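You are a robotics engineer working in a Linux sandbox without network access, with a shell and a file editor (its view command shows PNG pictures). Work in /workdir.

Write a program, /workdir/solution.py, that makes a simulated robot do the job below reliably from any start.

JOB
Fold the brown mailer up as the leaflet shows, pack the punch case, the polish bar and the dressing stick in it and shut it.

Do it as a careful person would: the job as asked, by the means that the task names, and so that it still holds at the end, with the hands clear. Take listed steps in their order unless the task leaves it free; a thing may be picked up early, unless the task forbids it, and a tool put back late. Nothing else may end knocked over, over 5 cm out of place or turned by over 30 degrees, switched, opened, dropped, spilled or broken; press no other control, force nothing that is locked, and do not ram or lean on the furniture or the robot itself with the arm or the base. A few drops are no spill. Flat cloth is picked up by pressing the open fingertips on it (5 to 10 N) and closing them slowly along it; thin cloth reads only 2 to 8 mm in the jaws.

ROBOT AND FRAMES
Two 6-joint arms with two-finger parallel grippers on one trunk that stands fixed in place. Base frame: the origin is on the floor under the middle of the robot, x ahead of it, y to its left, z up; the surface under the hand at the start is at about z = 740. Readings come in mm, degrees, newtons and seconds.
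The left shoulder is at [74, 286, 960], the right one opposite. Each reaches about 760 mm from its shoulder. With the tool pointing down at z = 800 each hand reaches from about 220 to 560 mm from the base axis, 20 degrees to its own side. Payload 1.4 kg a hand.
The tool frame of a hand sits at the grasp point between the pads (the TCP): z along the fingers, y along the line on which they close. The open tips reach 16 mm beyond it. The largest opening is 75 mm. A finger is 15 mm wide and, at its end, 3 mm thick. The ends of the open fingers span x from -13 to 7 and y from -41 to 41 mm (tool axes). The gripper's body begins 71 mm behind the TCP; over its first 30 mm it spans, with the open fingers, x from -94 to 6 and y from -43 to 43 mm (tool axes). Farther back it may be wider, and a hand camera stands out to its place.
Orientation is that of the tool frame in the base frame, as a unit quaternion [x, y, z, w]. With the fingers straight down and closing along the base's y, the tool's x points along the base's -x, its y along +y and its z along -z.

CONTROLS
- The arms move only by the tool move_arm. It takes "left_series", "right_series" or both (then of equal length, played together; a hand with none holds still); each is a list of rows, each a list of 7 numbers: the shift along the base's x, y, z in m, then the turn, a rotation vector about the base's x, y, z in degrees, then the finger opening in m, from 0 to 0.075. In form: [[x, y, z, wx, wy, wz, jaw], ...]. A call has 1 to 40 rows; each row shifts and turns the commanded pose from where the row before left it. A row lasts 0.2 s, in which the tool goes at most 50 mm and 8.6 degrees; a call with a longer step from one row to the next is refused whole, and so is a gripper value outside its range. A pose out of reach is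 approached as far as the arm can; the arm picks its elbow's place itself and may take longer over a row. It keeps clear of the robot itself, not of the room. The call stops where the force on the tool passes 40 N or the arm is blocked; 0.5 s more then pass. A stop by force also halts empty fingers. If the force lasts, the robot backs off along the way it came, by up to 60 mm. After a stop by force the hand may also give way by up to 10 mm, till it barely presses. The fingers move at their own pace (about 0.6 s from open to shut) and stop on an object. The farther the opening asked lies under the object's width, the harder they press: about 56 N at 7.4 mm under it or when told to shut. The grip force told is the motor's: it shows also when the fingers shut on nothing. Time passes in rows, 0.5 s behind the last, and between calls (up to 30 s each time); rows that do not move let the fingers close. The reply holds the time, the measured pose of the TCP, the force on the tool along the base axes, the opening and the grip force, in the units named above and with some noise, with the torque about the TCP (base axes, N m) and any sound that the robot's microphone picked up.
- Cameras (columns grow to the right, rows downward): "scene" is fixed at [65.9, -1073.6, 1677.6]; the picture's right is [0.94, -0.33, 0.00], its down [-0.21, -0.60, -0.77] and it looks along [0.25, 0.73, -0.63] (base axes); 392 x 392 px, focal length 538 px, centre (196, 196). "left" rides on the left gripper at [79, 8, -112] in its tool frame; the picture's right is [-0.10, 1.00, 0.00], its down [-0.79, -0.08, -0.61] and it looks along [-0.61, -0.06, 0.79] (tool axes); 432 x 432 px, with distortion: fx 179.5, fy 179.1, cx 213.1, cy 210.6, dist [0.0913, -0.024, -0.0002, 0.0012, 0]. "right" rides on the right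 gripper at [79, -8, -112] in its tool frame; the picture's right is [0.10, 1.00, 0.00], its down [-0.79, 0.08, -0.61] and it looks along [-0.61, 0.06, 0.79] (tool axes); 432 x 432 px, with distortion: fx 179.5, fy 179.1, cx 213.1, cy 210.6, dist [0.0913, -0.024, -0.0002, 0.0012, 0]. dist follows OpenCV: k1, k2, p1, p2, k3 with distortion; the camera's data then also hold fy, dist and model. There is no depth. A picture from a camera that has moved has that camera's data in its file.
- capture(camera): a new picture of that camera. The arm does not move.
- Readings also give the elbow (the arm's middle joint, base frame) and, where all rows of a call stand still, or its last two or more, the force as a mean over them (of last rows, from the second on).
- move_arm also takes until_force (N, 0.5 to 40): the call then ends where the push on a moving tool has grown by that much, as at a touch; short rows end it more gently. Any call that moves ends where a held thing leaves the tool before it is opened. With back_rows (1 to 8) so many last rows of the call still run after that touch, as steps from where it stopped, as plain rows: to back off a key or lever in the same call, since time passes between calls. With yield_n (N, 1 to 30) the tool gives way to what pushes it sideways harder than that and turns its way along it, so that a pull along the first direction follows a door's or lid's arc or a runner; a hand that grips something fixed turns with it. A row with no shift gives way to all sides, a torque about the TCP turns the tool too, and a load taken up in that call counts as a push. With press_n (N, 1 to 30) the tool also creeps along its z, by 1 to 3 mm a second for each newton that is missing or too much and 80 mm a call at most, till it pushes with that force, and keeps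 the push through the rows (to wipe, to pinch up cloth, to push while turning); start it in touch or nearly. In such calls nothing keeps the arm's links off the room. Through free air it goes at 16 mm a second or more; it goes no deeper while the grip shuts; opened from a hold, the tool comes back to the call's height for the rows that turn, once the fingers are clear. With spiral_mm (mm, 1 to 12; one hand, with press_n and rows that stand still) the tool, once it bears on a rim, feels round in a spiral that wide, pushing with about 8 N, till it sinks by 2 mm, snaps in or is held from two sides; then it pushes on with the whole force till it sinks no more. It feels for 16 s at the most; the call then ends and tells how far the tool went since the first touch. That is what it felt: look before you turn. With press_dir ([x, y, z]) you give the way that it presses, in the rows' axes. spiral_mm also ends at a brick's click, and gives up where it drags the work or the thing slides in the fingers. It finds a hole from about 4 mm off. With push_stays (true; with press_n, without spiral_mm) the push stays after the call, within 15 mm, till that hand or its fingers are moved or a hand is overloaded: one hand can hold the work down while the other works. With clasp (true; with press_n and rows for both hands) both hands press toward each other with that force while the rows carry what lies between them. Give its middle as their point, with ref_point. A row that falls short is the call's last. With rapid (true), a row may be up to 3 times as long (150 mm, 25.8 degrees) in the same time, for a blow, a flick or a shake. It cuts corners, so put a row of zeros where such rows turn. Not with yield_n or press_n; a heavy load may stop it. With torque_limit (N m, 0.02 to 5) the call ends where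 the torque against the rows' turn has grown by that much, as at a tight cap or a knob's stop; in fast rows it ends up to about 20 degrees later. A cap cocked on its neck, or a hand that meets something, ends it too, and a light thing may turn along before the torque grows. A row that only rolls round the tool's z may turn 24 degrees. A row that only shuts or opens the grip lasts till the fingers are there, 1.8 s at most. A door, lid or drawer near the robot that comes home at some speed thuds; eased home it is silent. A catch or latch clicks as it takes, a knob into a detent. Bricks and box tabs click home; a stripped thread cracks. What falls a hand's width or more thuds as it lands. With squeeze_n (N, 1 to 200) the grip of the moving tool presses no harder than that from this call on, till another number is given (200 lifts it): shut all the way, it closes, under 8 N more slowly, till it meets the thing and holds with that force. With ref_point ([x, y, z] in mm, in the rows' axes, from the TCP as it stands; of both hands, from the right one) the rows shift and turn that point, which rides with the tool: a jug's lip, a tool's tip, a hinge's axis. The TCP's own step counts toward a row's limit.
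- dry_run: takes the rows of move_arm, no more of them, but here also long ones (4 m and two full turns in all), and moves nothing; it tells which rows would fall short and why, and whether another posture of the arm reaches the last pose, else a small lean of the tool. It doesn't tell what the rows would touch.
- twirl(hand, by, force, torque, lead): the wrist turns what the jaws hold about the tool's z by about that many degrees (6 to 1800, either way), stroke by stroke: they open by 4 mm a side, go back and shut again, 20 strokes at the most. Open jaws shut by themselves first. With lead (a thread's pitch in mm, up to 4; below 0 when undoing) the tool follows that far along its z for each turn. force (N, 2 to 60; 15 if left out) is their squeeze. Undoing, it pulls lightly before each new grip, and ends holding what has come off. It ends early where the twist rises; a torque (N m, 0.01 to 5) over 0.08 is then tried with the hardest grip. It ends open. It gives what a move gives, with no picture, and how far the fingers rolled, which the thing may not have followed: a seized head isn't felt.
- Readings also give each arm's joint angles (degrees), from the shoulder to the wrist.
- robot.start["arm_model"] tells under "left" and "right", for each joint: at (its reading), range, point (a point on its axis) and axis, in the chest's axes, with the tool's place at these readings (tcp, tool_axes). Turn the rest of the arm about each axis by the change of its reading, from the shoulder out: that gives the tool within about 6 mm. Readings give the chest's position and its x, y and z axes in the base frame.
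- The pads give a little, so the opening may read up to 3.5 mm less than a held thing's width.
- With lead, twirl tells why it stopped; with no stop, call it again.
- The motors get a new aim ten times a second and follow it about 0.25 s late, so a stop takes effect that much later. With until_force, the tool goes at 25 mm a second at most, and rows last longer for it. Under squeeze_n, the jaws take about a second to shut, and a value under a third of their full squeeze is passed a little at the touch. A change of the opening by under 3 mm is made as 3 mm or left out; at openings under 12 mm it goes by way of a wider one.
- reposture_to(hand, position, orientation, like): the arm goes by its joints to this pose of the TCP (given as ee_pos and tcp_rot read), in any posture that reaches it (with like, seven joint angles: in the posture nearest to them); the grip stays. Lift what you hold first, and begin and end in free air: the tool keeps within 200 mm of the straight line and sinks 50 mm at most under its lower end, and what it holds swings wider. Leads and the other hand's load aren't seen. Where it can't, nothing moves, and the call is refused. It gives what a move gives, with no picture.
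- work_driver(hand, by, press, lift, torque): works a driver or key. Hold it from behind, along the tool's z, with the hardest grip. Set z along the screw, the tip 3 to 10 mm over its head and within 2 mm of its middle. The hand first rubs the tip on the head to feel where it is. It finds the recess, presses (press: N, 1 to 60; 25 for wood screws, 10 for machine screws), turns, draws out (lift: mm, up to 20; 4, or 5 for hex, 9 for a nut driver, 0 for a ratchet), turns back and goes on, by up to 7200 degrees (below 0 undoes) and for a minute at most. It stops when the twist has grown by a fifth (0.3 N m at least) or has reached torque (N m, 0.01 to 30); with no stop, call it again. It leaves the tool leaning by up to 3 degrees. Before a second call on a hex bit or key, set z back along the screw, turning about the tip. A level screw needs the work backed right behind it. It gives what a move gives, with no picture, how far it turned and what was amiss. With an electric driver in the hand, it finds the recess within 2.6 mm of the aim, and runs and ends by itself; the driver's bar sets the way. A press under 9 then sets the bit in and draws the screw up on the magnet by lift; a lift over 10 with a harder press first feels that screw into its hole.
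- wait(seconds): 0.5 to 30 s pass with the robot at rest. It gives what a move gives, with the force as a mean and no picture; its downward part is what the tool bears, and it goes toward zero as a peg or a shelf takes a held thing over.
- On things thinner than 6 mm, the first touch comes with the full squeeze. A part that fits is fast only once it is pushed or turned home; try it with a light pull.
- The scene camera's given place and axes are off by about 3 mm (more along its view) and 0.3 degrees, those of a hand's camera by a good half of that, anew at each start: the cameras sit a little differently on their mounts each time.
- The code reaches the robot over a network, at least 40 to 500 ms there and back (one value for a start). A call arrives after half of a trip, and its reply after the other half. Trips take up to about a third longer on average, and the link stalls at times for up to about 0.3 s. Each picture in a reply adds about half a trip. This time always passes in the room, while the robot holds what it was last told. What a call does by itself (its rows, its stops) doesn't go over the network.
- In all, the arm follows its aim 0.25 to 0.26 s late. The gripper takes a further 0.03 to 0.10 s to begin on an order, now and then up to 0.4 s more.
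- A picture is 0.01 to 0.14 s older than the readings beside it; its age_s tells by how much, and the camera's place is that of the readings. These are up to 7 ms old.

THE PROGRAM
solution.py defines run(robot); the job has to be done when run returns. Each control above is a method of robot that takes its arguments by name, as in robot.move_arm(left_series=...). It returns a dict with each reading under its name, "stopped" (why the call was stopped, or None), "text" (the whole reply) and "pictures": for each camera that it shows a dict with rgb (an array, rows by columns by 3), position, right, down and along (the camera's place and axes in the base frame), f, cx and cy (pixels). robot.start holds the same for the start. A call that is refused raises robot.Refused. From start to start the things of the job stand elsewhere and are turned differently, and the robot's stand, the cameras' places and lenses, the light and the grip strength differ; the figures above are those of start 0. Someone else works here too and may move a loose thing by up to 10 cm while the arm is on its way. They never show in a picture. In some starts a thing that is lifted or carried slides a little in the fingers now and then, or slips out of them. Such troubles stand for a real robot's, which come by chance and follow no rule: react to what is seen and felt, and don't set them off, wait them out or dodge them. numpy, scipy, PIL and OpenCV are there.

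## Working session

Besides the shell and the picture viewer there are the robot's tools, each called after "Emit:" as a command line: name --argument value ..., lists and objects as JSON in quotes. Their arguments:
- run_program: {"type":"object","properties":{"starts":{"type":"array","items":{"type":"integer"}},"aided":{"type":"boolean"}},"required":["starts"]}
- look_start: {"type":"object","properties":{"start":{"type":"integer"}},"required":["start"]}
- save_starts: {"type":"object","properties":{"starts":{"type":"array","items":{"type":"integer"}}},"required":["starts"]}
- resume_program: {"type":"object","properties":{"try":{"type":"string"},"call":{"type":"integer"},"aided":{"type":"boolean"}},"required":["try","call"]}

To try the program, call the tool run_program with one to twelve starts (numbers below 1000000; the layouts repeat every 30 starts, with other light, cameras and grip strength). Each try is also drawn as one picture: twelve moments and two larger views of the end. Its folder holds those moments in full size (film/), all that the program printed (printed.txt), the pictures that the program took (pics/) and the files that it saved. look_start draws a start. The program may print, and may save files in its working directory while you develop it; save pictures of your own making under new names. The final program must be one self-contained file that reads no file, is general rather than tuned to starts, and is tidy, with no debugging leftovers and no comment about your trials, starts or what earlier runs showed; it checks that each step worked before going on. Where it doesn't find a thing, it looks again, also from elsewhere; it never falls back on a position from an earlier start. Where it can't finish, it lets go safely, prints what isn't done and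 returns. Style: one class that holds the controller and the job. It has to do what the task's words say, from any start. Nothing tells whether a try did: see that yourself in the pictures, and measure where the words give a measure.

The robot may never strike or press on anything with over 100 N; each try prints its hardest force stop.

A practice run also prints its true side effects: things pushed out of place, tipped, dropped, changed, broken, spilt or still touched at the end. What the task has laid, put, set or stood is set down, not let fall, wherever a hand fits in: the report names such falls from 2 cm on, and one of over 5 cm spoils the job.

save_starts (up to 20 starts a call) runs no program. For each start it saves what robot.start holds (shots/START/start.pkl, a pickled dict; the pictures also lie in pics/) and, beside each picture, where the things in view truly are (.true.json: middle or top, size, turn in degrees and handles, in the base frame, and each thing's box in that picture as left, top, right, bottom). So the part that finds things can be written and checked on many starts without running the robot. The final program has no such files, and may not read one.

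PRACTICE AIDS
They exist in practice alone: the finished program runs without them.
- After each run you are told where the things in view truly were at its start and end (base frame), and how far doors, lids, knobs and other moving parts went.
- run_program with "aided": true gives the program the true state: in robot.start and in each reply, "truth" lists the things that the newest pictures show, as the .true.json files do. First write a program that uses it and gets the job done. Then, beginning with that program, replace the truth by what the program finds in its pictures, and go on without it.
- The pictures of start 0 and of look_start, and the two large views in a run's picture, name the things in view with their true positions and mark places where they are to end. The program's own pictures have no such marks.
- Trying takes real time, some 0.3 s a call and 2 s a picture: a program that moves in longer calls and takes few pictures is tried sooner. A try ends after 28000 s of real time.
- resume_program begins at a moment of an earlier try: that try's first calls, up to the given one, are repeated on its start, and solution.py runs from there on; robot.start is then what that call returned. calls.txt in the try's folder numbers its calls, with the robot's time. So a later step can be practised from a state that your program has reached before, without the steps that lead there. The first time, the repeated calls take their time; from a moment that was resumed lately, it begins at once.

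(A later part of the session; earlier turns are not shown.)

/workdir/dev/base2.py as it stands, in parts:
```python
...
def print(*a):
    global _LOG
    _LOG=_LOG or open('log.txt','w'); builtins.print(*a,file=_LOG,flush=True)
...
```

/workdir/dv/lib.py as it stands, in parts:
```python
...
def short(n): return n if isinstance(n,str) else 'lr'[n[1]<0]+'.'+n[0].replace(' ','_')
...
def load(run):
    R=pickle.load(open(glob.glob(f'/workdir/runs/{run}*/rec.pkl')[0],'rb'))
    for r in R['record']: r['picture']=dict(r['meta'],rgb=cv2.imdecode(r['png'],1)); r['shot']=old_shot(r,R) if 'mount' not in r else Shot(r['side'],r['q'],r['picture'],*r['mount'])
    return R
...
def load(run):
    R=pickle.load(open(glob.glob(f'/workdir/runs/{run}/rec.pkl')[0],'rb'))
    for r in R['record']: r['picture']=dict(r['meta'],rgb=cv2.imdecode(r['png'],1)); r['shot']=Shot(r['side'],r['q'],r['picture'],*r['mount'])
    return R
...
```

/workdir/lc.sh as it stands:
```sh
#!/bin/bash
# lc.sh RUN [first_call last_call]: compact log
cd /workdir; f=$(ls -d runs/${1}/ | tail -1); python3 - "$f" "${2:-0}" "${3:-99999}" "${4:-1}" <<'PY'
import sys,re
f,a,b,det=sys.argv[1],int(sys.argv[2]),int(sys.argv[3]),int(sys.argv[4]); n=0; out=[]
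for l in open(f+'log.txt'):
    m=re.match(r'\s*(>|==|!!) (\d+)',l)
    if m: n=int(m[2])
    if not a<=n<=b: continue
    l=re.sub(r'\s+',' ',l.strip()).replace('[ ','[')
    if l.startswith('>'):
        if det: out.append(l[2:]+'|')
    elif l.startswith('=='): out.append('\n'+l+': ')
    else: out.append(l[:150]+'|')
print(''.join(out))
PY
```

```bash
cd /workdir && cat src/f_pack.py src/g_job.py; cat dv/dev.py; echo ------; cat dv/r2.py; echo -----; cat dv/lib.py; echo ----; cat v/j.py; cat mk.sh res.sh lc2.sh mv.sh
```

```text
    # ------------------------------------------------------------------------------------- packing

    def needed_floor(self):
        """The cells that the mailer and the hands at work on it will sweep."""
        if self.locked:
            return abs(CELLS[..., 1] - self.place[1]) < 170
        stops = [self.place, *self.stations.values()]
        middle = [name for name in PANELS if name == "base" or name[0] in ("outer", "top", "inner")]
        outlines = [outline for start, end, names in zip(stops, stops[1:], (PANELS, PANELS, middle))
                    for u in np.linspace(0, 1, 8) for outline in footprint(start + u * (end - start), names)]
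        beside = np.array([(-60, -315), (-60, 315), (75, 315), (75, -315)]) + stops[-1][:2]
        return on_map([*outlines, beside], 10) | (abs(CELLS[..., 1] - stops[-1][1]) < 170)

    def spot_for(self, name, packs):
        """The nearest place in easy reach and out of the way that a pack can be slid to, and how dear that is."""
        here, side = packs[name], self.side_of(name)
        others = [pack_outline(other, place) for other, place in packs.items() if other != name]
        shape = np.uint8(on_map([pack_outline(name, np.array([*CELLS[15, 15, :2], here[2]]))])[:31, :31])
        mailer = footprint(self.place, ["base"] if self.locked else PANELS)
        passable = cv2.erode(np.float32(self.floor & ~on_map(others + mailer)), shape)
        free = cv2.erode(np.uint8(self.floor & ~self.needed_floor() & ~on_map(others, 22)), shape) > 0
        reach = norm((CELLS - arm_foot(side))[..., :2])
        spots = CELLS[free & (reach > 245) & (reach < 480) & (CELLS[..., 1] * side > 225)][:, :2]
        if not len(spots):
            return here, 1e4
        ways = here[:2] + np.linspace(0, 1, 30)[:, None] * (spots[:, None] - here[:2])
        blocked = 1 - sample(passable, (ways - CELLS[0, 0, :2])[..., ::-1] / CELL).mean(1)
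        costs = norm(spots - here[:2]) * (1 + 10 * blocked)
        return np.r_[spots[costs.argmin()], here[2]], costs.min()

    def pack_in_the_way(self):
        """The pack that is best slid aside first, and where to; None when the blank has room."""
        plans = []
        for order in permutations(self.packs):
            packs, total = dict(self.packs), 0
            for name in order:
                packs[name], cost = self.spot_for(name, packs)
                total += cost
            plans.append((total, [(name, packs[name]) for name in order
                                  if norm(packs[name] - self.packs[name]) > 16 and self.tries["slide the " + name] < 3]))
        return next(iter(min(plans, key=lambda plan: plan[0])[1]), None)

    def slide_pack(self, name, spot):
        """Slides a pack over the table with a fingertip on it, a little behind its middle lest it tip."""
        side, way, top = self.side_of(name), unit(spot[:2] - self.packs[name][:2]), PACKS[name][2]
        start, end = self.packs[name][:2] - 4 * way, spot[:2] - 4 * way

        def pose(point, height, press=0.0, pull=0.0):
            turn = self.leaning_toward(side, point)
            corner = np.clip(-1 + 100 * turn[2, 0], -9, 7)
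            return hand_pose((*point, TABLE + height), turn, 0, (corner, 0, 16), np.r_[pull * way, -press])

        self.travel(side, drawn_back(pose(start, top), 70))
        self.move(side, pose(start, top + 10))
        self.settle(side)
        self.move(side, pose(start, top), pose(start, top, 5), pose(start, top, 5, 2), rows=3)
        for share in sweep(0, 1, 50 / norm(end - start)):
            point = start + share * (end - start)
            self.move(side, pose(point, top, 5, 2), speed=12)
            if self.pose(side).tcp[2] < self.aim[side].tcp[2] - 10:
                break
        self.move(side, pose(point, top), pose(point, top + 15), drawn_back(pose(point, top), 70))
        self.packs[name] = np.r_[point, spot[2]]
        self.look_for(name)

    def pick(self, name):
        """Grips a pack across its width and lifts it.  Tells whether it is held."""
        side, (x, y, yaw), width = self.side_of(name), self.packs[name], PACKS[name][1]
        out = np.array([x, y, 960]) - arm_foot(side)
        along = bearing(*out[:2]) - 12 * side
        turn = rz((yaw - along + 90) % 180 - 90 + along)

        def pose(height, jaw=None):
            nearer = unit(out) * np.interp(norm(out), (400, 495), (0, 0.8)) * max(0, height - 25)
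            return hand_pose(np.array([x, y, TABLE + height]) - nearer, turn, jaw, ON_PACK)

        self.travel(side, pose(80, width + 26))
        self.move(side, pose(25))
        self.settle(side)
        self.move(side, pose(3), speed=12, hold=1)
        self.grip(side, 0, 20, 5)
        if not self.holds(side, name):
            self.grip(side, width + 26)
        self.move(side, pose(18), pose(110), speed=25, hold=1)
        return self.holds(side, name)

    def holds(self, side, name):
        return abs(self.opening(side) - PACKS[name][1]) < 4

    def pack(self, name):
        """Lays a pack in the box, on those before it, where the hand has room beside the lid."""
        self.look_for(name)
        spot = self.spot_for(name, self.packs)[0]
        if norm(spot - self.packs[name]) > 16:
            self.slide_pack(name, spot)
        side, width, lean = self.side_of(name), PACKS[name][1], 13
        level = 2 * HALF + sum(PACKS[other][2] for other in self.packed)

        def pose(above, jaw=None):
            turn = ry(-lean) @ rz(-90 * side)
            return drawn_back(self.at((12, 0, level + 3 + width / 2 * sin(lean)), turn, jaw, ON_PACK), above)

        way_in = [self.at((-30, 280 * side, 130), ry(-lean) @ rz(-50 * side), None, ON_PACK),
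                  self.at((-50, 160 * side, 120), ry(-lean) @ rz(-70 * side), None, ON_PACK), pose(115 - level)]
        if not self.pick(name):
            return
        self.travel(side, *way_in)
        if self.holds(side, name):
            self.move(side, pose(12), speed=25)
            self.settle(side)
            self.move(side, pose(-1), speed=5, hold=2)
            self.grip(side, width + 10, hold=4)
            self.move(side, pose(110 - level), speed=25, hold=1)
        if self.sees_inside(side, name, level):
            self.packed.append(name)
            del self.packs[name]
        self.travel(side, self.at((-40, 160 * side, 140), ry(-lean) @ rz(-60 * side)))

    # ------------------------------------------------------------------------------------- the job

    def get_ready(self):
        """Finds the blank, the arms' errors, the free table and the packs, and chooses where to work."""
        for _ in range(3):
            shots = self.survey()
            if self.calibrate(shots):
                break
        else:
            raise RuntimeError("the flat mailer is not to be seen")
        views = [self.view(shot) for shot in shots]
        self.floor = map_floor(views, self.place)
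        for name in PACKS:
            score, self.packs[name] = max(find_pack(view, name, self.floor) for view in views)
            self.packs[name] = np.array(self.packs[name] if score > 0.6 else self.place)
            self.look_for(name)
        ahead = CELLS[:, 0, 0][self.floor[:, abs(CELLS[0, :, 1]) < 150].mean(1) > 0.6]
        edge, end = ahead[0], ahead[np.argmax(np.diff(ahead, append=9999) > 30)]
        taken = CELLS[0, :, 1][self.floor[abs(CELLS[:, 0, 0] - 395) < 70].mean(0) < 0.7]
        middle = max(0, taken[taken < 0].max(initial=-600) + 340) + min(0, taken[taken > 0].min(initial=600) - 320)
        self.lead = side = 1 if self.place[1] - 3 * self.place[2] + 10 * middle > 0 else -1
        swing = np.interp(end, (640, 690), (32, 22))
        self.stations = {"front": np.array([max(min(385, end - 340 + swing), edge + 135), 40 * side, -swing * side]),
                         "back": np.array([max(min(355, end - 322), edge + 70), 45 * side, -4 * side]),
                         "sides": np.array([390, middle, 0])}

    def at_station(self, station, what, action):
        """The step itself if the blank lies where it is done, else the slide that takes it there."""
        off = self.place - self.stations[station]
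        if norm(off[:2]) < 16 and abs(off[2]) < 4.5:
            return what, action
        shift = self.carry_to if self.angles["front"] > WALL_UP else self.slide_to
        return f"take the blank to where I {what}", lambda: shift(self.stations[station])

    def note_locks(self):
        """A side wall is locked when it stays shut by itself, and has clicked or been pressed twice."""
        for side in SIDES:
            shut = self.angles["outer", side] > 80 and self.angles["top", side] + self.angles["inner", side] > 160
            if shut and side not in self.locked and (side in self.clicked or self.tries[f"roll the {HAND[side]} wall in"] > 1):
                self.locked.append(side)

    def next_step(self):
        """The first step of the leaflet that is not done as things stand: its name and how it is done."""
        angles = self.angles
        if not self.locked and angles["front"] < WALL_UP:
            if angles["front"] >= 6:
                return self.at_station("front", "raise the front wall", self.raise_front)
            if aside := self.pack_in_the_way():
                return "slide the " + aside[0], lambda: self.slide_pack(*aside)
            return self.at_station("front", "crease the front wall", self.crease_front)
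        if not self.locked and angles["back"] < WALL_UP:
            return self.at_station("back", "raise the back wall", self.raise_back)
        loose = [side for side in SIDES if side not in self.locked]
        for side in loose:
            if min(angles["front ear", side], angles["back ear", side]) < EAR_IN:
                return self.at_station("sides", f"fold the {HAND[side]} ears in", lambda: self.fold_ears(side))
        if loose:
            side, rolling = loose[-1], f"roll the {HAND[loose[-1]]} wall in"
            if not self.locked and angles["front"] < 82 and self.tries["stand the front wall up"] <= self.tries[rolling]:
                return "stand the front wall up", lambda: self.move(-side, *self.hold_upright(-side, "front"))
            return self.at_station("sides", rolling, lambda: self.roll_side(side))
        for name in PACKS:
            if name not in self.packed:
                return self.at_station("sides", "pack the " + name, lambda: self.pack(name))
        if angles["lid"] > LID_SHUT:
            return None
        for side in SIDES:
            if angles["wing", side] < WING_IN:
                return self.at_station("sides", f"bend the {HAND[side]} wing", lambda: self.fold_wing(side))
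        if angles["tuck"] < 28:
            return self.at_station("sides", "bend the tuck flap", self.bend_tuck)
        return "shut the lid", self.shut_lid

    def let_go(self):
        """Takes the load off both hands, opens them and draws them clear, the one that holds the mailer last."""
        for side in (self.busy, -self.busy):
            self.take_over(side)
            here = self.aim[side]
            if here.tcp[2] < TABLE + 170 or self.opening(side) > 1:
                self.grip(side, min(75, self.opening(side) + 25))
                self.move(side, drawn_back(self.aim[side], 90), speed=20)

    def work(self):
        self.get_ready()
        while step := self.next_step():
            what, action = step
            self.tries[what] += 1
            if self.tries[what] > 5:
                raise RuntimeError(f"I cannot {what}")
            try:
                action()
            except (RuntimeError, self.robot.Refused) as trouble:
                print(f"While I {what}: {trouble}")
                self.let_go()
            self.withdraw()
            self.look()
            self.note_locks()


import pickle, builtins, time, traceback, sys
np.set_printoptions(precision=1, suppress=True, linewidth=200)
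_LOG = []
def log(*a):
    _LOG or _LOG.append(open('log.txt', 'w')); builtins.print(*a, file=_LOG[0], flush=True)
def short(n): return n if isinstance(n, str) else 'lr'[n[1] < 0] + ''.join(w[:2] for w in n[0].split())
def crease_of(name):
    side = 1 if 'left' in name else -1 if 'right' in name else 0
    for key in ('front ear', 'back ear', 'wing', 'outer', 'top', 'inner', 'tuck', 'lid', 'front', 'back'):
        if key in name: return (key, side) if side else key
def read_truth(things):
    T = {t['name']: t for t in things}; m = T.get('brown mailer')
    place = m and np.array([*m['centre'][:2], (m['yaw'] + 270) % 360 - 180])
    angles = {crease_of(n): t['now'] for n, t in T.items() if 'now' in t and 'mailer' in n}
    packs = {n: np.array([*t['centre'], t['yaw'], t['tilt']]) for n, t in T.items() if n in PACKS}
    return place, angles, packs, m and m['tilt']
class Spy:
    def __init__(s, robot): s.r = robot; s.start = robot.start; s.Refused = robot.Refused; s.n = 0; s.place = None; s.angles = dict(FLAT); s.packs = {}; s.told = dict(FLAT); s.toldplace = np.zeros(3); s.t = 0; s.take(s.start)
    def take(s, r):
        s.t = r.get('time', s.t)
        if 'truth' not in r: return
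        place, angles, packs, tilt = read_truth(r['truth']); s.angles.update(angles); s.packs.update(packs); s.tilt = tilt
        if place is not None: s.place = place
        ch = [f'{short(k)}={v:.0f}' for k, v in s.angles.items() if abs(v - s.told[k]) > 2.5]
        s.told.update({k: v for k, v in s.angles.items() if abs(v - s.told[k]) > 2.5})
        if s.place is not None and abs((s.place - s.toldplace) * [1, 1, 2]).max() > 3: s.toldplace = s.place; ch.append(f'm={s.place.astype(int)}')
        if tilt and tilt > 3: ch.append(f'tilt={tilt}')
        if ch: log(f'   > {s.n}', *ch)
    def __getattr__(s, name):
        def call(**k):
            r = getattr(s.r, name)(**k); s.n += 1; s.take(r)
            extra = [l[:110] for l in r['text'].split('\n') if l and not l.startswith(('stops so far', 'left_', 'right_', 'chest', 'time', 'left joints', 'right joints'))]
            if name != 'capture' and extra: log(f'   !! {s.n}', extra)
            return r
        return call
class Dev(Packer):
    def __init__(s, robot):
        s.record = []; s.lag = []; s.scenes = []; s.looks = []; s.gauge = None; s.states = {}; s.moves = open('moves.txt', 'w'); super().__init__(Spy(robot))
    def shoot(s, side):
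        shot = super().shoot(side); r = s.robot
        s.record.append(dict(n=r.n, side=side, q=shot[1], mount=shot[3:], meta={k: v for k, v in shot[2].items() if k != 'rgb'}, png=cv2.imencode('.png', shot[2]['rgb'])[1], truth=(r.place, dict(r.angles), dict(r.packs)), belief=(s.place.copy(), dict(s.angles)), error=s.error, jaw=s.opening(side), where=[f.name for f in traceback.extract_stack()[-7:-1]]))
        return shot
    def travel(s, side, *a, **k):
        super().travel(side, *a, **k)
        if k.get('hold'): s.lag += [(h, s.joints_to(h, s.aim[h]), s.joints(h), s.trend[h].copy()) for h in (SIDES if k.get('other') else [side])]
    EXTRA = [(440, 150, 1010, 14, 12, 0, 75), (360, 230, 930, 10, 22, -75, 75), (290, 130, 900, 25, 15, -20, 75)]
    def calibrate(s, shots):
        ok = super().calibrate(shots); s.gauge = (s.place.copy(), s.robot.place.copy()); log('cal', ok, s.place, s.robot.place); return ok
    def mapped(s, p):
        a, b = s.gauge; d = a[2] - b[2]; return np.r_[rz(d)[:2, :2] @ (p[:2] - b[:2]) + a[:2], p[2] + d]
    STOP, LIMIT, SNAP, SNAPCAM = (), 9, (), ()
    KEEP = 'error aim sent trend trim clicks place angles packs packed clicked locked lead stations floor tries gauge'.split()
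    def snapshot(s):
        d = {k: getattr(s, k) for k in s.KEEP}; d['aim'] = {h: tuple(p) for h, p in s.aim.items()}; r = s.robot
        s.states[r.n] = pickle.dumps((d, (r.n, r.place, r.angles, r.packs)))
    def restore(s, blob):
        import base64, zlib
        d, (r) = pickle.loads(zlib.decompress(base64.b64decode(blob))); s.__dict__.update(d); s.aim = {h: Pose(*p) for h, p in s.aim.items()}
        s.robot.n, s.robot.place, s.robot.angles, s.robot.packs = r; s.get_ready = lambda: None
    def play(s, steps, squeeze=None):
        st = [f for f in traceback.extract_stack()[:-1] if f.name not in ('move', 'travel', 'play', 'work', '<lambda>', 'both', 'run')]
        try: super().play(steps, squeeze)
        finally:
            back = rz(-s.place[2]); out = []
            for h in steps:
                p, a = s.pose(h), steps[h][-1]; tip = lambda p: back @ (p.tcp + p.axes @ TIP - mailer_frame(s.place)[1])
                out.append(f"{HAND[h][0]} at{tip(a).round().astype(int)} e{tip(p) - tip(a)} r{(back @ rot_vector(p.axes @ a.axes.T)).round().astype(int)} F{(back @ s.reading[HAND[h] + '_force']).round().astype(int)} j{s.opening(h):.1f}/{s.reading[HAND[h] + '_gripper_force']:.0f}")
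            s.moves.write(re.sub(r'\[ ', '[', re.sub(' +', ' ', f"{s.robot.n} {st[-1].name}:{st[-1].lineno} " + ' '.join(out))) + '\n'); s.moves.flush()
        if st[-1].name in s.SNAP:
            for h in s.SNAPCAM or steps: s.shoot(h) if h else s.scene()
    def next_step(s):
        s.snapshot(); st = super().next_step(); log(f'== {s.robot.n} t={s.robot.t:.0f}', st and st[0])
        return None if st and (any(w in st[0] for w in s.STOP) or s.tries[st[0]] >= s.LIMIT) else st
    def look_for(s, name):
        super().look_for(name); t = s.robot.packs.get(name); log('   pack', name[:5], s.packs[name], 'true', t)
    def scene(s):
        p = s.robot.capture(camera='scene')['pictures']['scene']
        s.scenes.append(dict(n=s.robot.n, meta={k: v for k, v in p.items() if k != 'rgb'}, png=cv2.imencode('.png', p['rgb'])[1]))
    def look(s):
        first = len(s.record); shots = [s.shoot(side) for side in SIDES]; s.scene()
        for spec in s.EXTRA:
            s.travel(1, posture(1, *spec), other=[posture(-1, *spec)], hold=2); shots += [s.shoot(side) for side in SIDES]
        if s.EXTRA: s.withdraw()
        truth = s.mapped(s.robot.place); was = s.place; s.angles = dict(s.robot.angles)
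        s.place, fitted = fit_mailer([s.view(x) for x in shots], truth, s.angles, dict.fromkeys(CREASES, 2), (5, 3, 3))
        log('   look', s.place, 'off truth', s.place - truth, 'moved', s.place - was)
        s.looks.append(dict(first=first, count=len(shots), place=s.place, truth=truth, locked=list(s.locked), packed=list(s.packed))); s.save()
    def save(s): pickle.dump(dict(record=s.record, lag=s.lag, error=s.error, scenes=s.scenes, looks=s.looks, gauge=s.gauge, floor=s.floor, stations=s.stations, lead=s.lead, states=s.states), open('rec.pkl', 'wb'))
------
def run(robot):
    d = Dev(robot)
    try:
        if 'STATE' in globals(): d.restore(STATE)
        else: d.scene()
        job(d); log('DONE', dict(d.tries))
    except Exception: log(traceback.format_exc()[-300:]); d.let_go()
    finally: d.save()
def job(d): d.work()
-----
import pickle,sys,time,json,glob,os
SRC=''.join(open(f).read()+'\n' for f in sorted(glob.glob('/workdir/src/*.py')))
open('/tmp/all.py','w').write(SRC)
exec(compile(SRC,'/tmp/all.py','exec'))
np.set_printoptions(precision=1,suppress=True,linewidth=200)
from scipy.spatial import cKDTree
def box(x,y,z,d=6):
    g=[np.linspace(a,b,max(2,int(abs(b-a)/d)+1)) for a,b in (x,y,z)]; P=np.stack(np.meshgrid(*g,indexing='ij'),-1); m=np.ones(P.shape[:3],bool); m[1:-1,1:-1,1:-1]=0; return P[m]
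import functools
@functools.lru_cache(None)
def hand_parts(j,s):
    parts={}; f=[]
    for z in np.arange(16,-61,-3.):
        x0=np.interp(z,[-60,-55,-42,16],[-72,-70,-55,-9]); t=np.interp(z,[-60,0,16],[21,5,3])
        for x in np.linspace(x0,6.5,int((6.5-x0)/4)+2):
            for sg in (1,-1): f+=[(x,sg*j/2,z),(x,sg*(j/2+t),z)]
    parts['finger']=np.array(f); w=max(43,j/2+22)
    parts['rack']=np.r_[box((-94,-70),(-w,w),(-71,-60)),box((-94,6),(-43,43),(-88,-71))]
    a=np.radians(np.arange(0,360,15)); parts['cyl']=np.array([(-44+28*np.cos(b),28*np.sin(b),z) for b in a for z in np.arange(-200,-88,8.)])
    parts['cam']=np.r_[box((66,92),(8*s-13,8*s+13),(-133,-107)),box((-16,70),(8*s-5,8*s+5),(-125,-115))]
    return parts
def wrist_cloud(s,q):
    pts,ax,tcp,R=arm_chain(s,q); out=[]; a=np.radians(np.arange(0,360,30))
    def tube(p0,p1,r):
        d=unit(p1-p0); u=unit(np.cross(d,[0.3,0.5,0.8])); v=np.cross(d,u); t=np.linspace(0,1,int(norm(p1-p0)/10)+2)
        return ((p0+(p1-p0)*t[:,None])[:,None]+r*(np.cos(a)[:,None]*u+np.sin(a)[:,None]*v)).reshape(-1,3)
    W=pts[4]
    return np.vstack([tube(W+(pts[3]-W)*0.4,W+(pts[3]-W)*1.4,32),tube(pts[3],pts[2],30),tube(W,W+85*ax[4]*s,30)])
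def cloud(s,pose):
    parts={k:v@pose.axes.T+pose.tcp for k,v in hand_parts(int(pose.jaw or 0),s).items()}
    parts['arm']=wrist_cloud(s,joints_for(s,pose.tcp,pose.axes)); return parts
def pdist(P,name,frames):
    R,t=frames[name]; L=(P-t)@R; a=PANELS[name].outline
    L=L[(abs(L[:,2])<25)&(L[:,:2]>a.min(0)-25).all(1)&(L[:,:2]<a.max(0)+25).all(1)]
    if not len(L): return 99
    b=np.roll(a,-1,0); e=b-a
    w=L[:,None,:2]-a; u=np.clip((w*e).sum(-1)/(e*e).sum(-1),0,1); de=np.linalg.norm(w-u[...,None]*e,axis=-1).min(1)
    cr=((a[:,1]>L[:,None,1])!=(b[:,1]>L[:,None,1]))&(L[:,None,0]<a[:,0]+(L[:,None,1]-a[:,1])*e[:,0]/np.where(e[:,1]==0,1e-9,e[:,1]))
    return np.hypot(np.where(cr.sum(1)%2==1,0,de),np.maximum(abs(L[:,2]-1.5)-1.5,0)).min()
def body_gap(P):
    B=P[(abs(P[:,1])<260)&(P[:,2]<900)]
    return B[:,0].min()-180 if len(B) else 99
def hands_gap(C): return cKDTree(np.vstack(list(C[1].values()))).query(np.vstack(list(C[-1].values())))[0].min()
def short(n): return n if isinstance(n,str) else 'lr'[n[1]<0]+'.'+n[0].replace(' ','_')
def layout(n):
    T={}
    for f in glob.glob(f'/workdir/shots/{n}/pics/*.true.json'):
        for t in json.load(open(f))['things']: T.setdefault(t['name'],t)
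    m=T['brown mailer']; return np.array([*m['centre'][:2],(m['yaw']+270)%360-180]),T
def start_of(n): return pickle.load(open(f'/workdir/shots/{n}/start.pkl','rb'))
FLAT=dict.fromkeys(CREASES,0.0)
def load(run):
    R=pickle.load(open(glob.glob(f'/workdir/runs/{run}*/rec.pkl')[0],'rb'))
    for r in R['record']: r['picture']=dict(r['meta'],rgb=cv2.imdecode(r['png'],1)); r['shot']=old_shot(r,R) if 'mount' not in r else Shot(r['side'],r['q'],r['picture'],*r['mount'])
    return R
class Stub:
    def __init__(s,n=27): s.start=start_of(n)
def camera_axes(p): return np.column_stack([p['right'],p['down'],p['along']])
def old_shot(r,R):
    s,q,p=r['side'],r['q'],r['picture']; tcp,ax=tool_at(s,q); L=min((l for l in R['lag'] if l[0]==s),key=lambda l:abs(l[2]-q).max())
    return Shot(s,q+sag(s,q)-BACKLASH*L[3],p,ax.T@(p['position']-tcp),ax.T@camera_axes(p))
def load(run):
    R=pickle.load(open(glob.glob(f'/workdir/runs/{run}/rec.pkl')[0],'rb'))
    for r in R['record']: r['picture']=dict(r['meta'],rgb=cv2.imdecode(r['png'],1)); r['shot']=Shot(r['side'],r['q'],r['picture'],*r['mount'])
    return R
def view_of(r,R): return make_view(r['picture'],*true_camera(r['shot'],R['error'][r['side']]))
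def mapped(R,p):
    a,b=R['gauge']; d=a[2]-b[2]; return np.r_[rz(d)[:2,:2]@(p[:2]-b[:2])+a[:2],p[2]+d]
----
def job(d):
    d.SNAP=('lift_side',); d.SNAPCAM=(-1,0); side=-1; self=d
    self.crease_side(side)
    self.travel(side, self.inner_finger(side, (8, 270 * side, 60), 50, 0, lean=10))
    release = self.hold_upright(-side, "back")
    def lift_side(self):
        def pose(stage, radius, lean=33, clear=4, jaw=0):
            point, inward = self.on_side(side, *stage, radius)
            return self.inner_finger(side, point - clear * inward, 50, jaw, inward, lean)
        stages = [(3, 2, 18), (15, 5, 20), (30, 7, 22), (45, 8, 22), (65, 8, 22), (80, 8, 22)]
        self.move(side, self.inner_finger(side, (8, 262 * side, 7), 50, 0, lean=10), speed=20)
        self.move(side, self.inner_finger(side, (8, 238 * side, 6), 50, 0, lean=10), speed=8)
        for p in list(map(pose, stages, np.linspace(55, 44, 6), np.linspace(10, 33, 6)))[:2]: self.move(side, p, speed=12)
    lift_side(d)
#!/bin/bash
cd /workdir; cat "$@" > solution.py; python3 -c "import ast;ast.parse(open('solution.py').read())"
#!/bin/bash
# res.sh RUN CALL [extra files]: build for resume_program
cd /workdir; python3 -c "
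import pickle,zlib,base64
R=pickle.load(open('runs/$1/rec.pkl','rb')); print('STATE =',repr(base64.b64encode(zlib.compress(R['states'][$2])).decode()))" > v/state.py
./mk.sh src/*.py dv/dev.py dv/r2.py v/state.py "${@:3}"
#!/bin/bash
# lc2.sh RUN a b [width]: compact log without the look noise
cd /workdir; ./lc.sh $1 ${2:-0} ${3:-9999} ${5:-1} | sed -E 's/look \[[^]]*\] off truth \[[^]]*\] //; s/stopped in row [0-9]+ //g; s/; the commanded pose is now the measured one//g; s/the readings are from after[^|]*//g; s/approached as far as the arm can//g; s/the held thing left the tool/LEFT/g; s/take the blank to where I/to:/' | cut -c1-${4:-600}
#!/bin/bash
# mv.sh RUN a b: moves and truth changes between two calls
cd /workdir; (cat runs/$1/moves.txt; grep -E '^ +(>|!!)' runs/$1/log.txt | sed -E 's/^ +(>|!!) ([0-9]+)/\2   =>/' | cut -c1-120) | awk -v a=$2 -v b=$3 '$1>=a && $1<=b' | sort -s -n -k1,1
```

```bash
cd /workdir && ls runs | tail -12; ./mv.sh $(ls runs | grep ^097) 370 400 | cut -c1-170; python3 - <<'E'
exec(open('dv/lib.py').read())
for run in ['089_start23','089_start4','088_start7']:
    R=load(run)
    for L in R['looks']:
        r=R['record'][L['first']]; a=r['truth'][1]
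        if a['front ear',1]>50 and a['front ear',-1]>50 and len(L['locked'])<2: print(run,r['n'],' '.join(f"{short(k)}={v:.0f}" for k,v in a.items() if 'wing' not in k and k not in('lid','tuck')))
E
```

```text
089_start4
089_start9
090_start1
091_start1
092_start1
093_start1
094_start1
094_start23
095_start1
095_start4
096_start1
097_start23
374 crease_side:1139 r at[-42 -215 120] e[-0.8 -3. 0. ] r[0 0 0] F[-3 -2 0] j75.1/0
374   => front=82 back=70
375 pinch:876 r at[-34 -219 30] e[1.1 -1.7 1.2] r[0 -1 0] F[0 0 2] j75.1/0
376 pinch:877 r at[-34 -219 8] e[-0.9 -3.2 1.4] r[0 0 0] F[-1 1 2] j75.1/0
377 settle:720 r at[-34 -219 8] e[0.4 -0.4 -0.3] r[0 0 0] F[-1 0 2] j75.1/0
378 pinch:879 r at[-34 -219 0] e[-2.7 -3.6 -2.3] r[-1 1 0] F[1 1 21] j74.7/0
379 pinch:880 r at[-34 -214 5] e[-2.7 -2.8 -1.7] r[0 1 0] F[-1 -5 23] j69.9/15
379   => rin=10
380 pinch:881 r at[-34 -206 23] e[-1.4 -2.1 2. ] r[0 -1 -1] F[-4 -4 19] j63.6/10
380   => rbaea=85 rin=40
381 crease_side:1142 r at[-34 -209 28] e[0.5 -3.2 0.7] r[-1 0 0] F[1 2 0] j74.7/0
381   => rin=11 m=[401   9   1]
382 crease_side:1143 r at[-34 -218 51] e[-0.4 -0.2 -0.1] r[0 0 0] F[-1 1 0] j75.1/0
382   => rbaea=78
383 job:1584 r at[9 -270 60] e[-1.1 -2. 0.4] r[0 0 0] F[5 -1 -1] j0.0/37
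384 hold_upright:1057 l at[12 96 104] e[-1.9 0.4 -5.8] r[0 1 1] F[1 0 3] j40.0/0
384   => back=78
385 hold_upright:1058 l at[41 96 52] e[-3.9 -2.1 -2.6] r[0 1 1] F[-3 3 1] j40.0/0
386 grip:723 l at[41 96 52] e[-1.9 -3. -3.5] r[0 0 0] F[-1 0 0] j2.6/14
386   => lbaea=90
387 hold_upright:1060 l at[22 96 40] e[3.1 -2.2 -0.9] r[-1 -1 1] F[3 -2 4] j2.6/14
387   => back=92
388 grip:723 l at[22 96 40] e[3. -2.2 -0.8] r[-1 -1 1] F[2 0 1] j2.2/55
389 lift_side:1591 r at[9 -262 7] e[-1.4 -2.6 -0. ] r[0 0 0] F[-2 0 2] j0.0/37
392 lift_side:1592 r at[9 -238 6] e[1. -5.3 1.2] r[0 -1 -1] F[-3 1 1] j0.0/37
392   => rin=16
395 lift_side:1593 r at[9 -231 23] e[2. -5. 2.] r[0 0 -1] F[4 -3 -4] j0.0/37
395   => rto=5 rin=24
398 lift_side:1593 r at[13 -220 54] e[-3.2 -1.6 0.2] r[0 1 0] F[6 -3 -5] j0.0/37
398   => rou=3 rto=12 rin=35
089_start23 341 front=73 back=70 l.front_ear=87 l.back_ear=80 l.outer=0 l.top=-0 l.inner=0 r.front_ear=85 r.back_ear=77 r.outer=0 r.top=0 r.inner=0
089_start23 361 front=82 back=70 l.front_ear=87 l.back_ear=80 l.outer=0 l.top=-0 l.inner=0 r.front_ear=85 r.back_ear=77 r.outer=0 r.top=0 r.inner=0
089_start23 405 front=80 back=80 l.front_ear=87 l.back_ear=80 l.outer=1 l.top=-0 l.inner=0 r.front_ear=84 r.back_ear=78 r.outer=0 r.top=11 r.inner=15
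089_start23 425 front=82 back=79 l.front_ear=87 l.back_ear=80 l.outer=0 l.top=-0 l.inner=0 r.front_ear=84 r.back_ear=77 r.outer=0 r.top=11 r.inner=15
089_start23 458 front=81 back=80 l.front_ear=87 l.back_ear=80 l.outer=0 l.top=-0 l.inner=0 r.front_ear=85 r.back_ear=78 r.outer=-0 r.top=11 r.inner=15
089_start23 478 front=82 back=80 l.front_ear=87 l.back_ear=80 l.outer=0 l.top=-0 l.inner=0 r.front_ear=85 r.back_ear=77 r.outer=0 r.top=11 r.inner=15
089_start23 500 front=82 back=76 l.front_ear=87 l.back_ear=80 l.outer=0 l.top=-0 l.inner=0 r.front_ear=85 r.back_ear=77 r.outer=0 r.top=11 r.inner=15
089_start23 533 front=80 back=80 l.front_ear=87 l.back_ear=80 l.outer=0 l.top=-0 l.inner=0 r.front_ear=85 r.back_ear=77 r.outer=3 r.top=12 r.inner=16
089_start23 553 front=82 back=79 l.front_ear=87 l.back_ear=80 l.outer=0 l.top=-0 l.inner=0 r.front_ear=85 r.back_ear=77 r.outer=3 r.top=12 r.inner=16
089_start23 586 front=80 back=80 l.front_ear=87 l.back_ear=80 l.outer=0 l.top=-0 l.inner=0 r.front_ear=85 r.back_ear=78 r.outer=3 r.top=12 r.inner=16
089_start4 339 front=72 back=71 l.front_ear=84 l.back_ear=80 l.outer=0 l.top=0 l.inner=-0 r.front_ear=90 r.back_ear=79 r.outer=0 r.top=-0 r.inner=0
089_start4 359 front=79 back=71 l.front_ear=84 l.back_ear=80 l.outer=0 l.top=0 l.inner=-0 r.front_ear=90 r.back_ear=79 r.outer=0 r.top=-0 r.inner=0
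089_start4 426 front=87 back=87 l.front_ear=83 l.back_ear=80 l.outer=0 l.top=0 l.inner=-0 r.front_ear=90 r.back_ear=90 r.outer=90 r.top=84 r.inner=96
089_start4 475 front=89 back=89 l.front_ear=90 l.back_ear=90 l.outer=90 l.top=91 l.inner=89 r.front_ear=90 r.back_ear=90 r.outer=90 r.top=82 r.inner=98
088_start7 328 front=88 back=88 l.front_ear=85 l.back_ear=79 l.outer=-0 l.top=-0 l.inner=0 r.front_ear=90 r.back_ear=90 r.outer=90 r.top=82 r.inner=98
088_start7 366 front=88 back=89 l.front_ear=90 l.back_ear=90 l.outer=90 l.top=91 l.inner=89 r.front_ear=90 r.back_ear=90 r.outer=90 r.top=80 r.inner=99
```

```bash
cd /workdir && ./lc2.sh 089_start23 285 345 900 | head -20; ./mv.sh 089_start23 285 335 | grep -v withdraw | grep -v look | cut -c1-150
```

```text
== 287 t=430 fold the left ears in: 297 lbaea=137|298 back=74 lbaea=153|299 lbaea=80|302 front=77 lfrea=148|303 lfrea=166|304 lfrea=87|moved [-0.3 0.1 0. ]|
== 320 t=492 fold the right ears in: 330 rbaea=129|331 back=70 rbaea=149|332 rbaea=77|335 rfrea=144|336 front=73 rfrea=163|337 rfrea=85|moved [-0.1 -0.2 -0. ]|
288 hold_down:848 r at[-49 -45 111] e[-0.4 -4. 0.4] r[0 0 0] F[-3 -3 0] j0.0/40
289 hold_down:849 r at[-8 -38 12] e[-0. -2.7 1.6] r[0 0 0] F[-4 -2 1] j0.0/40
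290 settle:723 r at[-8 -38 12] e[2.6 -0.5 1.1] r[0 0 0] F[-1 0 1] j0.0/40
291 settle:723 r at[-8 -38 12] e[1. -0.1 -0.8] r[0 0 0] F[0 0 1] j0.0/40
292 settle:723 r at[-8 -38 12] e[-0.7 -1.1 -2.4] r[0 0 0] F[2 2 -1] j0.0/40
293 settle:723 r at[-8 -38 12] e[-1.9 -0.3 -2.5] r[0 0 0] F[1 -1 -1] j0.0/41
294 hold_down:851 r at[-5 -37 5] e[-3.7 -0. -4.7] r[0 1 0] F[0 3 15] j0.0/40
295 fold_ear:1041 l at[102 180 98] e[-3.9 -1.5 -2.8] r[0 1 0] F[-10 -1 0] j0.0/42
296 fold_ear:1042 l at[102 122 16] e[-3.5 -0.8 -3.3] r[0 1 0] F[-2 1 1] j0.0/43
297   => lbaea=137
298 fold_ear:1043 l at[37 55 20] e[0.5 2.9 -7.8] r[0 1 1] F[-1 1 1] j0.0/43
298   => back=74 lbaea=153
299 fold_ear:1045 l at[-1 173 102] e[-1.4 1. -4.4] r[0 0 0] F[1 -1 -3] j0.0/43
299   => lbaea=80
300 fold_ear:1041 l at[-116 166 109] e[-3.3 1.4 -4.2] r[0 1 0] F[6 1 -1] j0.0/43
301 fold_ear:1042 l at[-101 124 19] e[-0.7 0.9 -4. ] r[0 1 0] F[-1 2 4] j0.0/43
302   => front=77 lfrea=148
303 fold_ear:1043 l at[-32 57 19] e[-14.2 1.2 -9.9] r[0 3 0] F[0 1 2] j0.0/41
303   => lfrea=166
304 fold_ear:1045 l at[-33 153 110] e[-1.6 -0.1 -5.2] r[0 0 0] F[-2 0 -3] j0.0/42
304   => lfrea=87
305 fold_ears:1025 l at[-21 188 190] e[-1.7 -1.2 -4.8] r[0 1 0] F[-6 0 -3] j75.1/0
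306 fold_ears:1026 r at[-49 -45 111] e[-1.5 1.5 -1.3] r[0 0 0] F[1 -1 -2] j0.0/40
321 hold_down:848 l at[-49 45 111] e[-1.4 -0.2 -4.1] r[0 1 0] F[3 -2 1] j0.0/37
322 hold_down:849 l at[-8 38 12] e[-1.4 -1.1 -3.7] r[0 0 0] F[-2 2 2] j0.0/37
323 settle:723 l at[-8 38 12] e[1.4 0.8 -2.8] r[0 0 0] F[0 0 -1] j0.0/37
324 settle:723 l at[-8 38 12] e[1.9 0.6 -0.3] r[0 0 0] F[3 -3 -2] j0.0/38
325 settle:723 l at[-8 38 12] e[-0.4 0.3 -1.2] r[0 0 0] F[2 0 -1] j0.0/37
326 settle:723 l at[-8 38 12] e[-0.6 0.5 -1.4] r[0 0 0] F[1 0 -1] j0.0/37
327 hold_down:851 l at[-5 37 5] e[-1.9 -1.3 -1.3] r[0 1 -1] F[-1 1 15] j0.0/37
328 fold_ear:1041 r at[104 -177 95] e[-0.3 -2.4 2. ] r[0 0 0] F[-7 1 0] j0.0/38
329 fold_ear:1042 r at[104 -120 13] e[0. -1.9 0.1] r[0 0 0] F[6 -2 -2] j0.0/38
330   => rbaea=129
331 fold_ear:1043 r at[38 -55 21] e[2. -5.8 -3.3] r[-1 0 -1] F[-1 -1 1] j0.0/38
331   => back=70 rbaea=149
332 fold_ear:1045 r at[0 -173 104] e[-1. -1.5 1.1] r[0 0 0] F[-1 1 -3] j0.0/39
332   => rbaea=77
333 fold_ear:1041 r at[-117 -166 105] e[-1.7 -2.9 -0.1] r[0 0 0] F[4 -2 -1] j0.0/39
334 fold_ear:1042 r at[-102 -124 16] e[0.7 -1.6 1. ] r[0 0 0] F[-2 -2 2] j0.0/38
335   => rfrea=144
```

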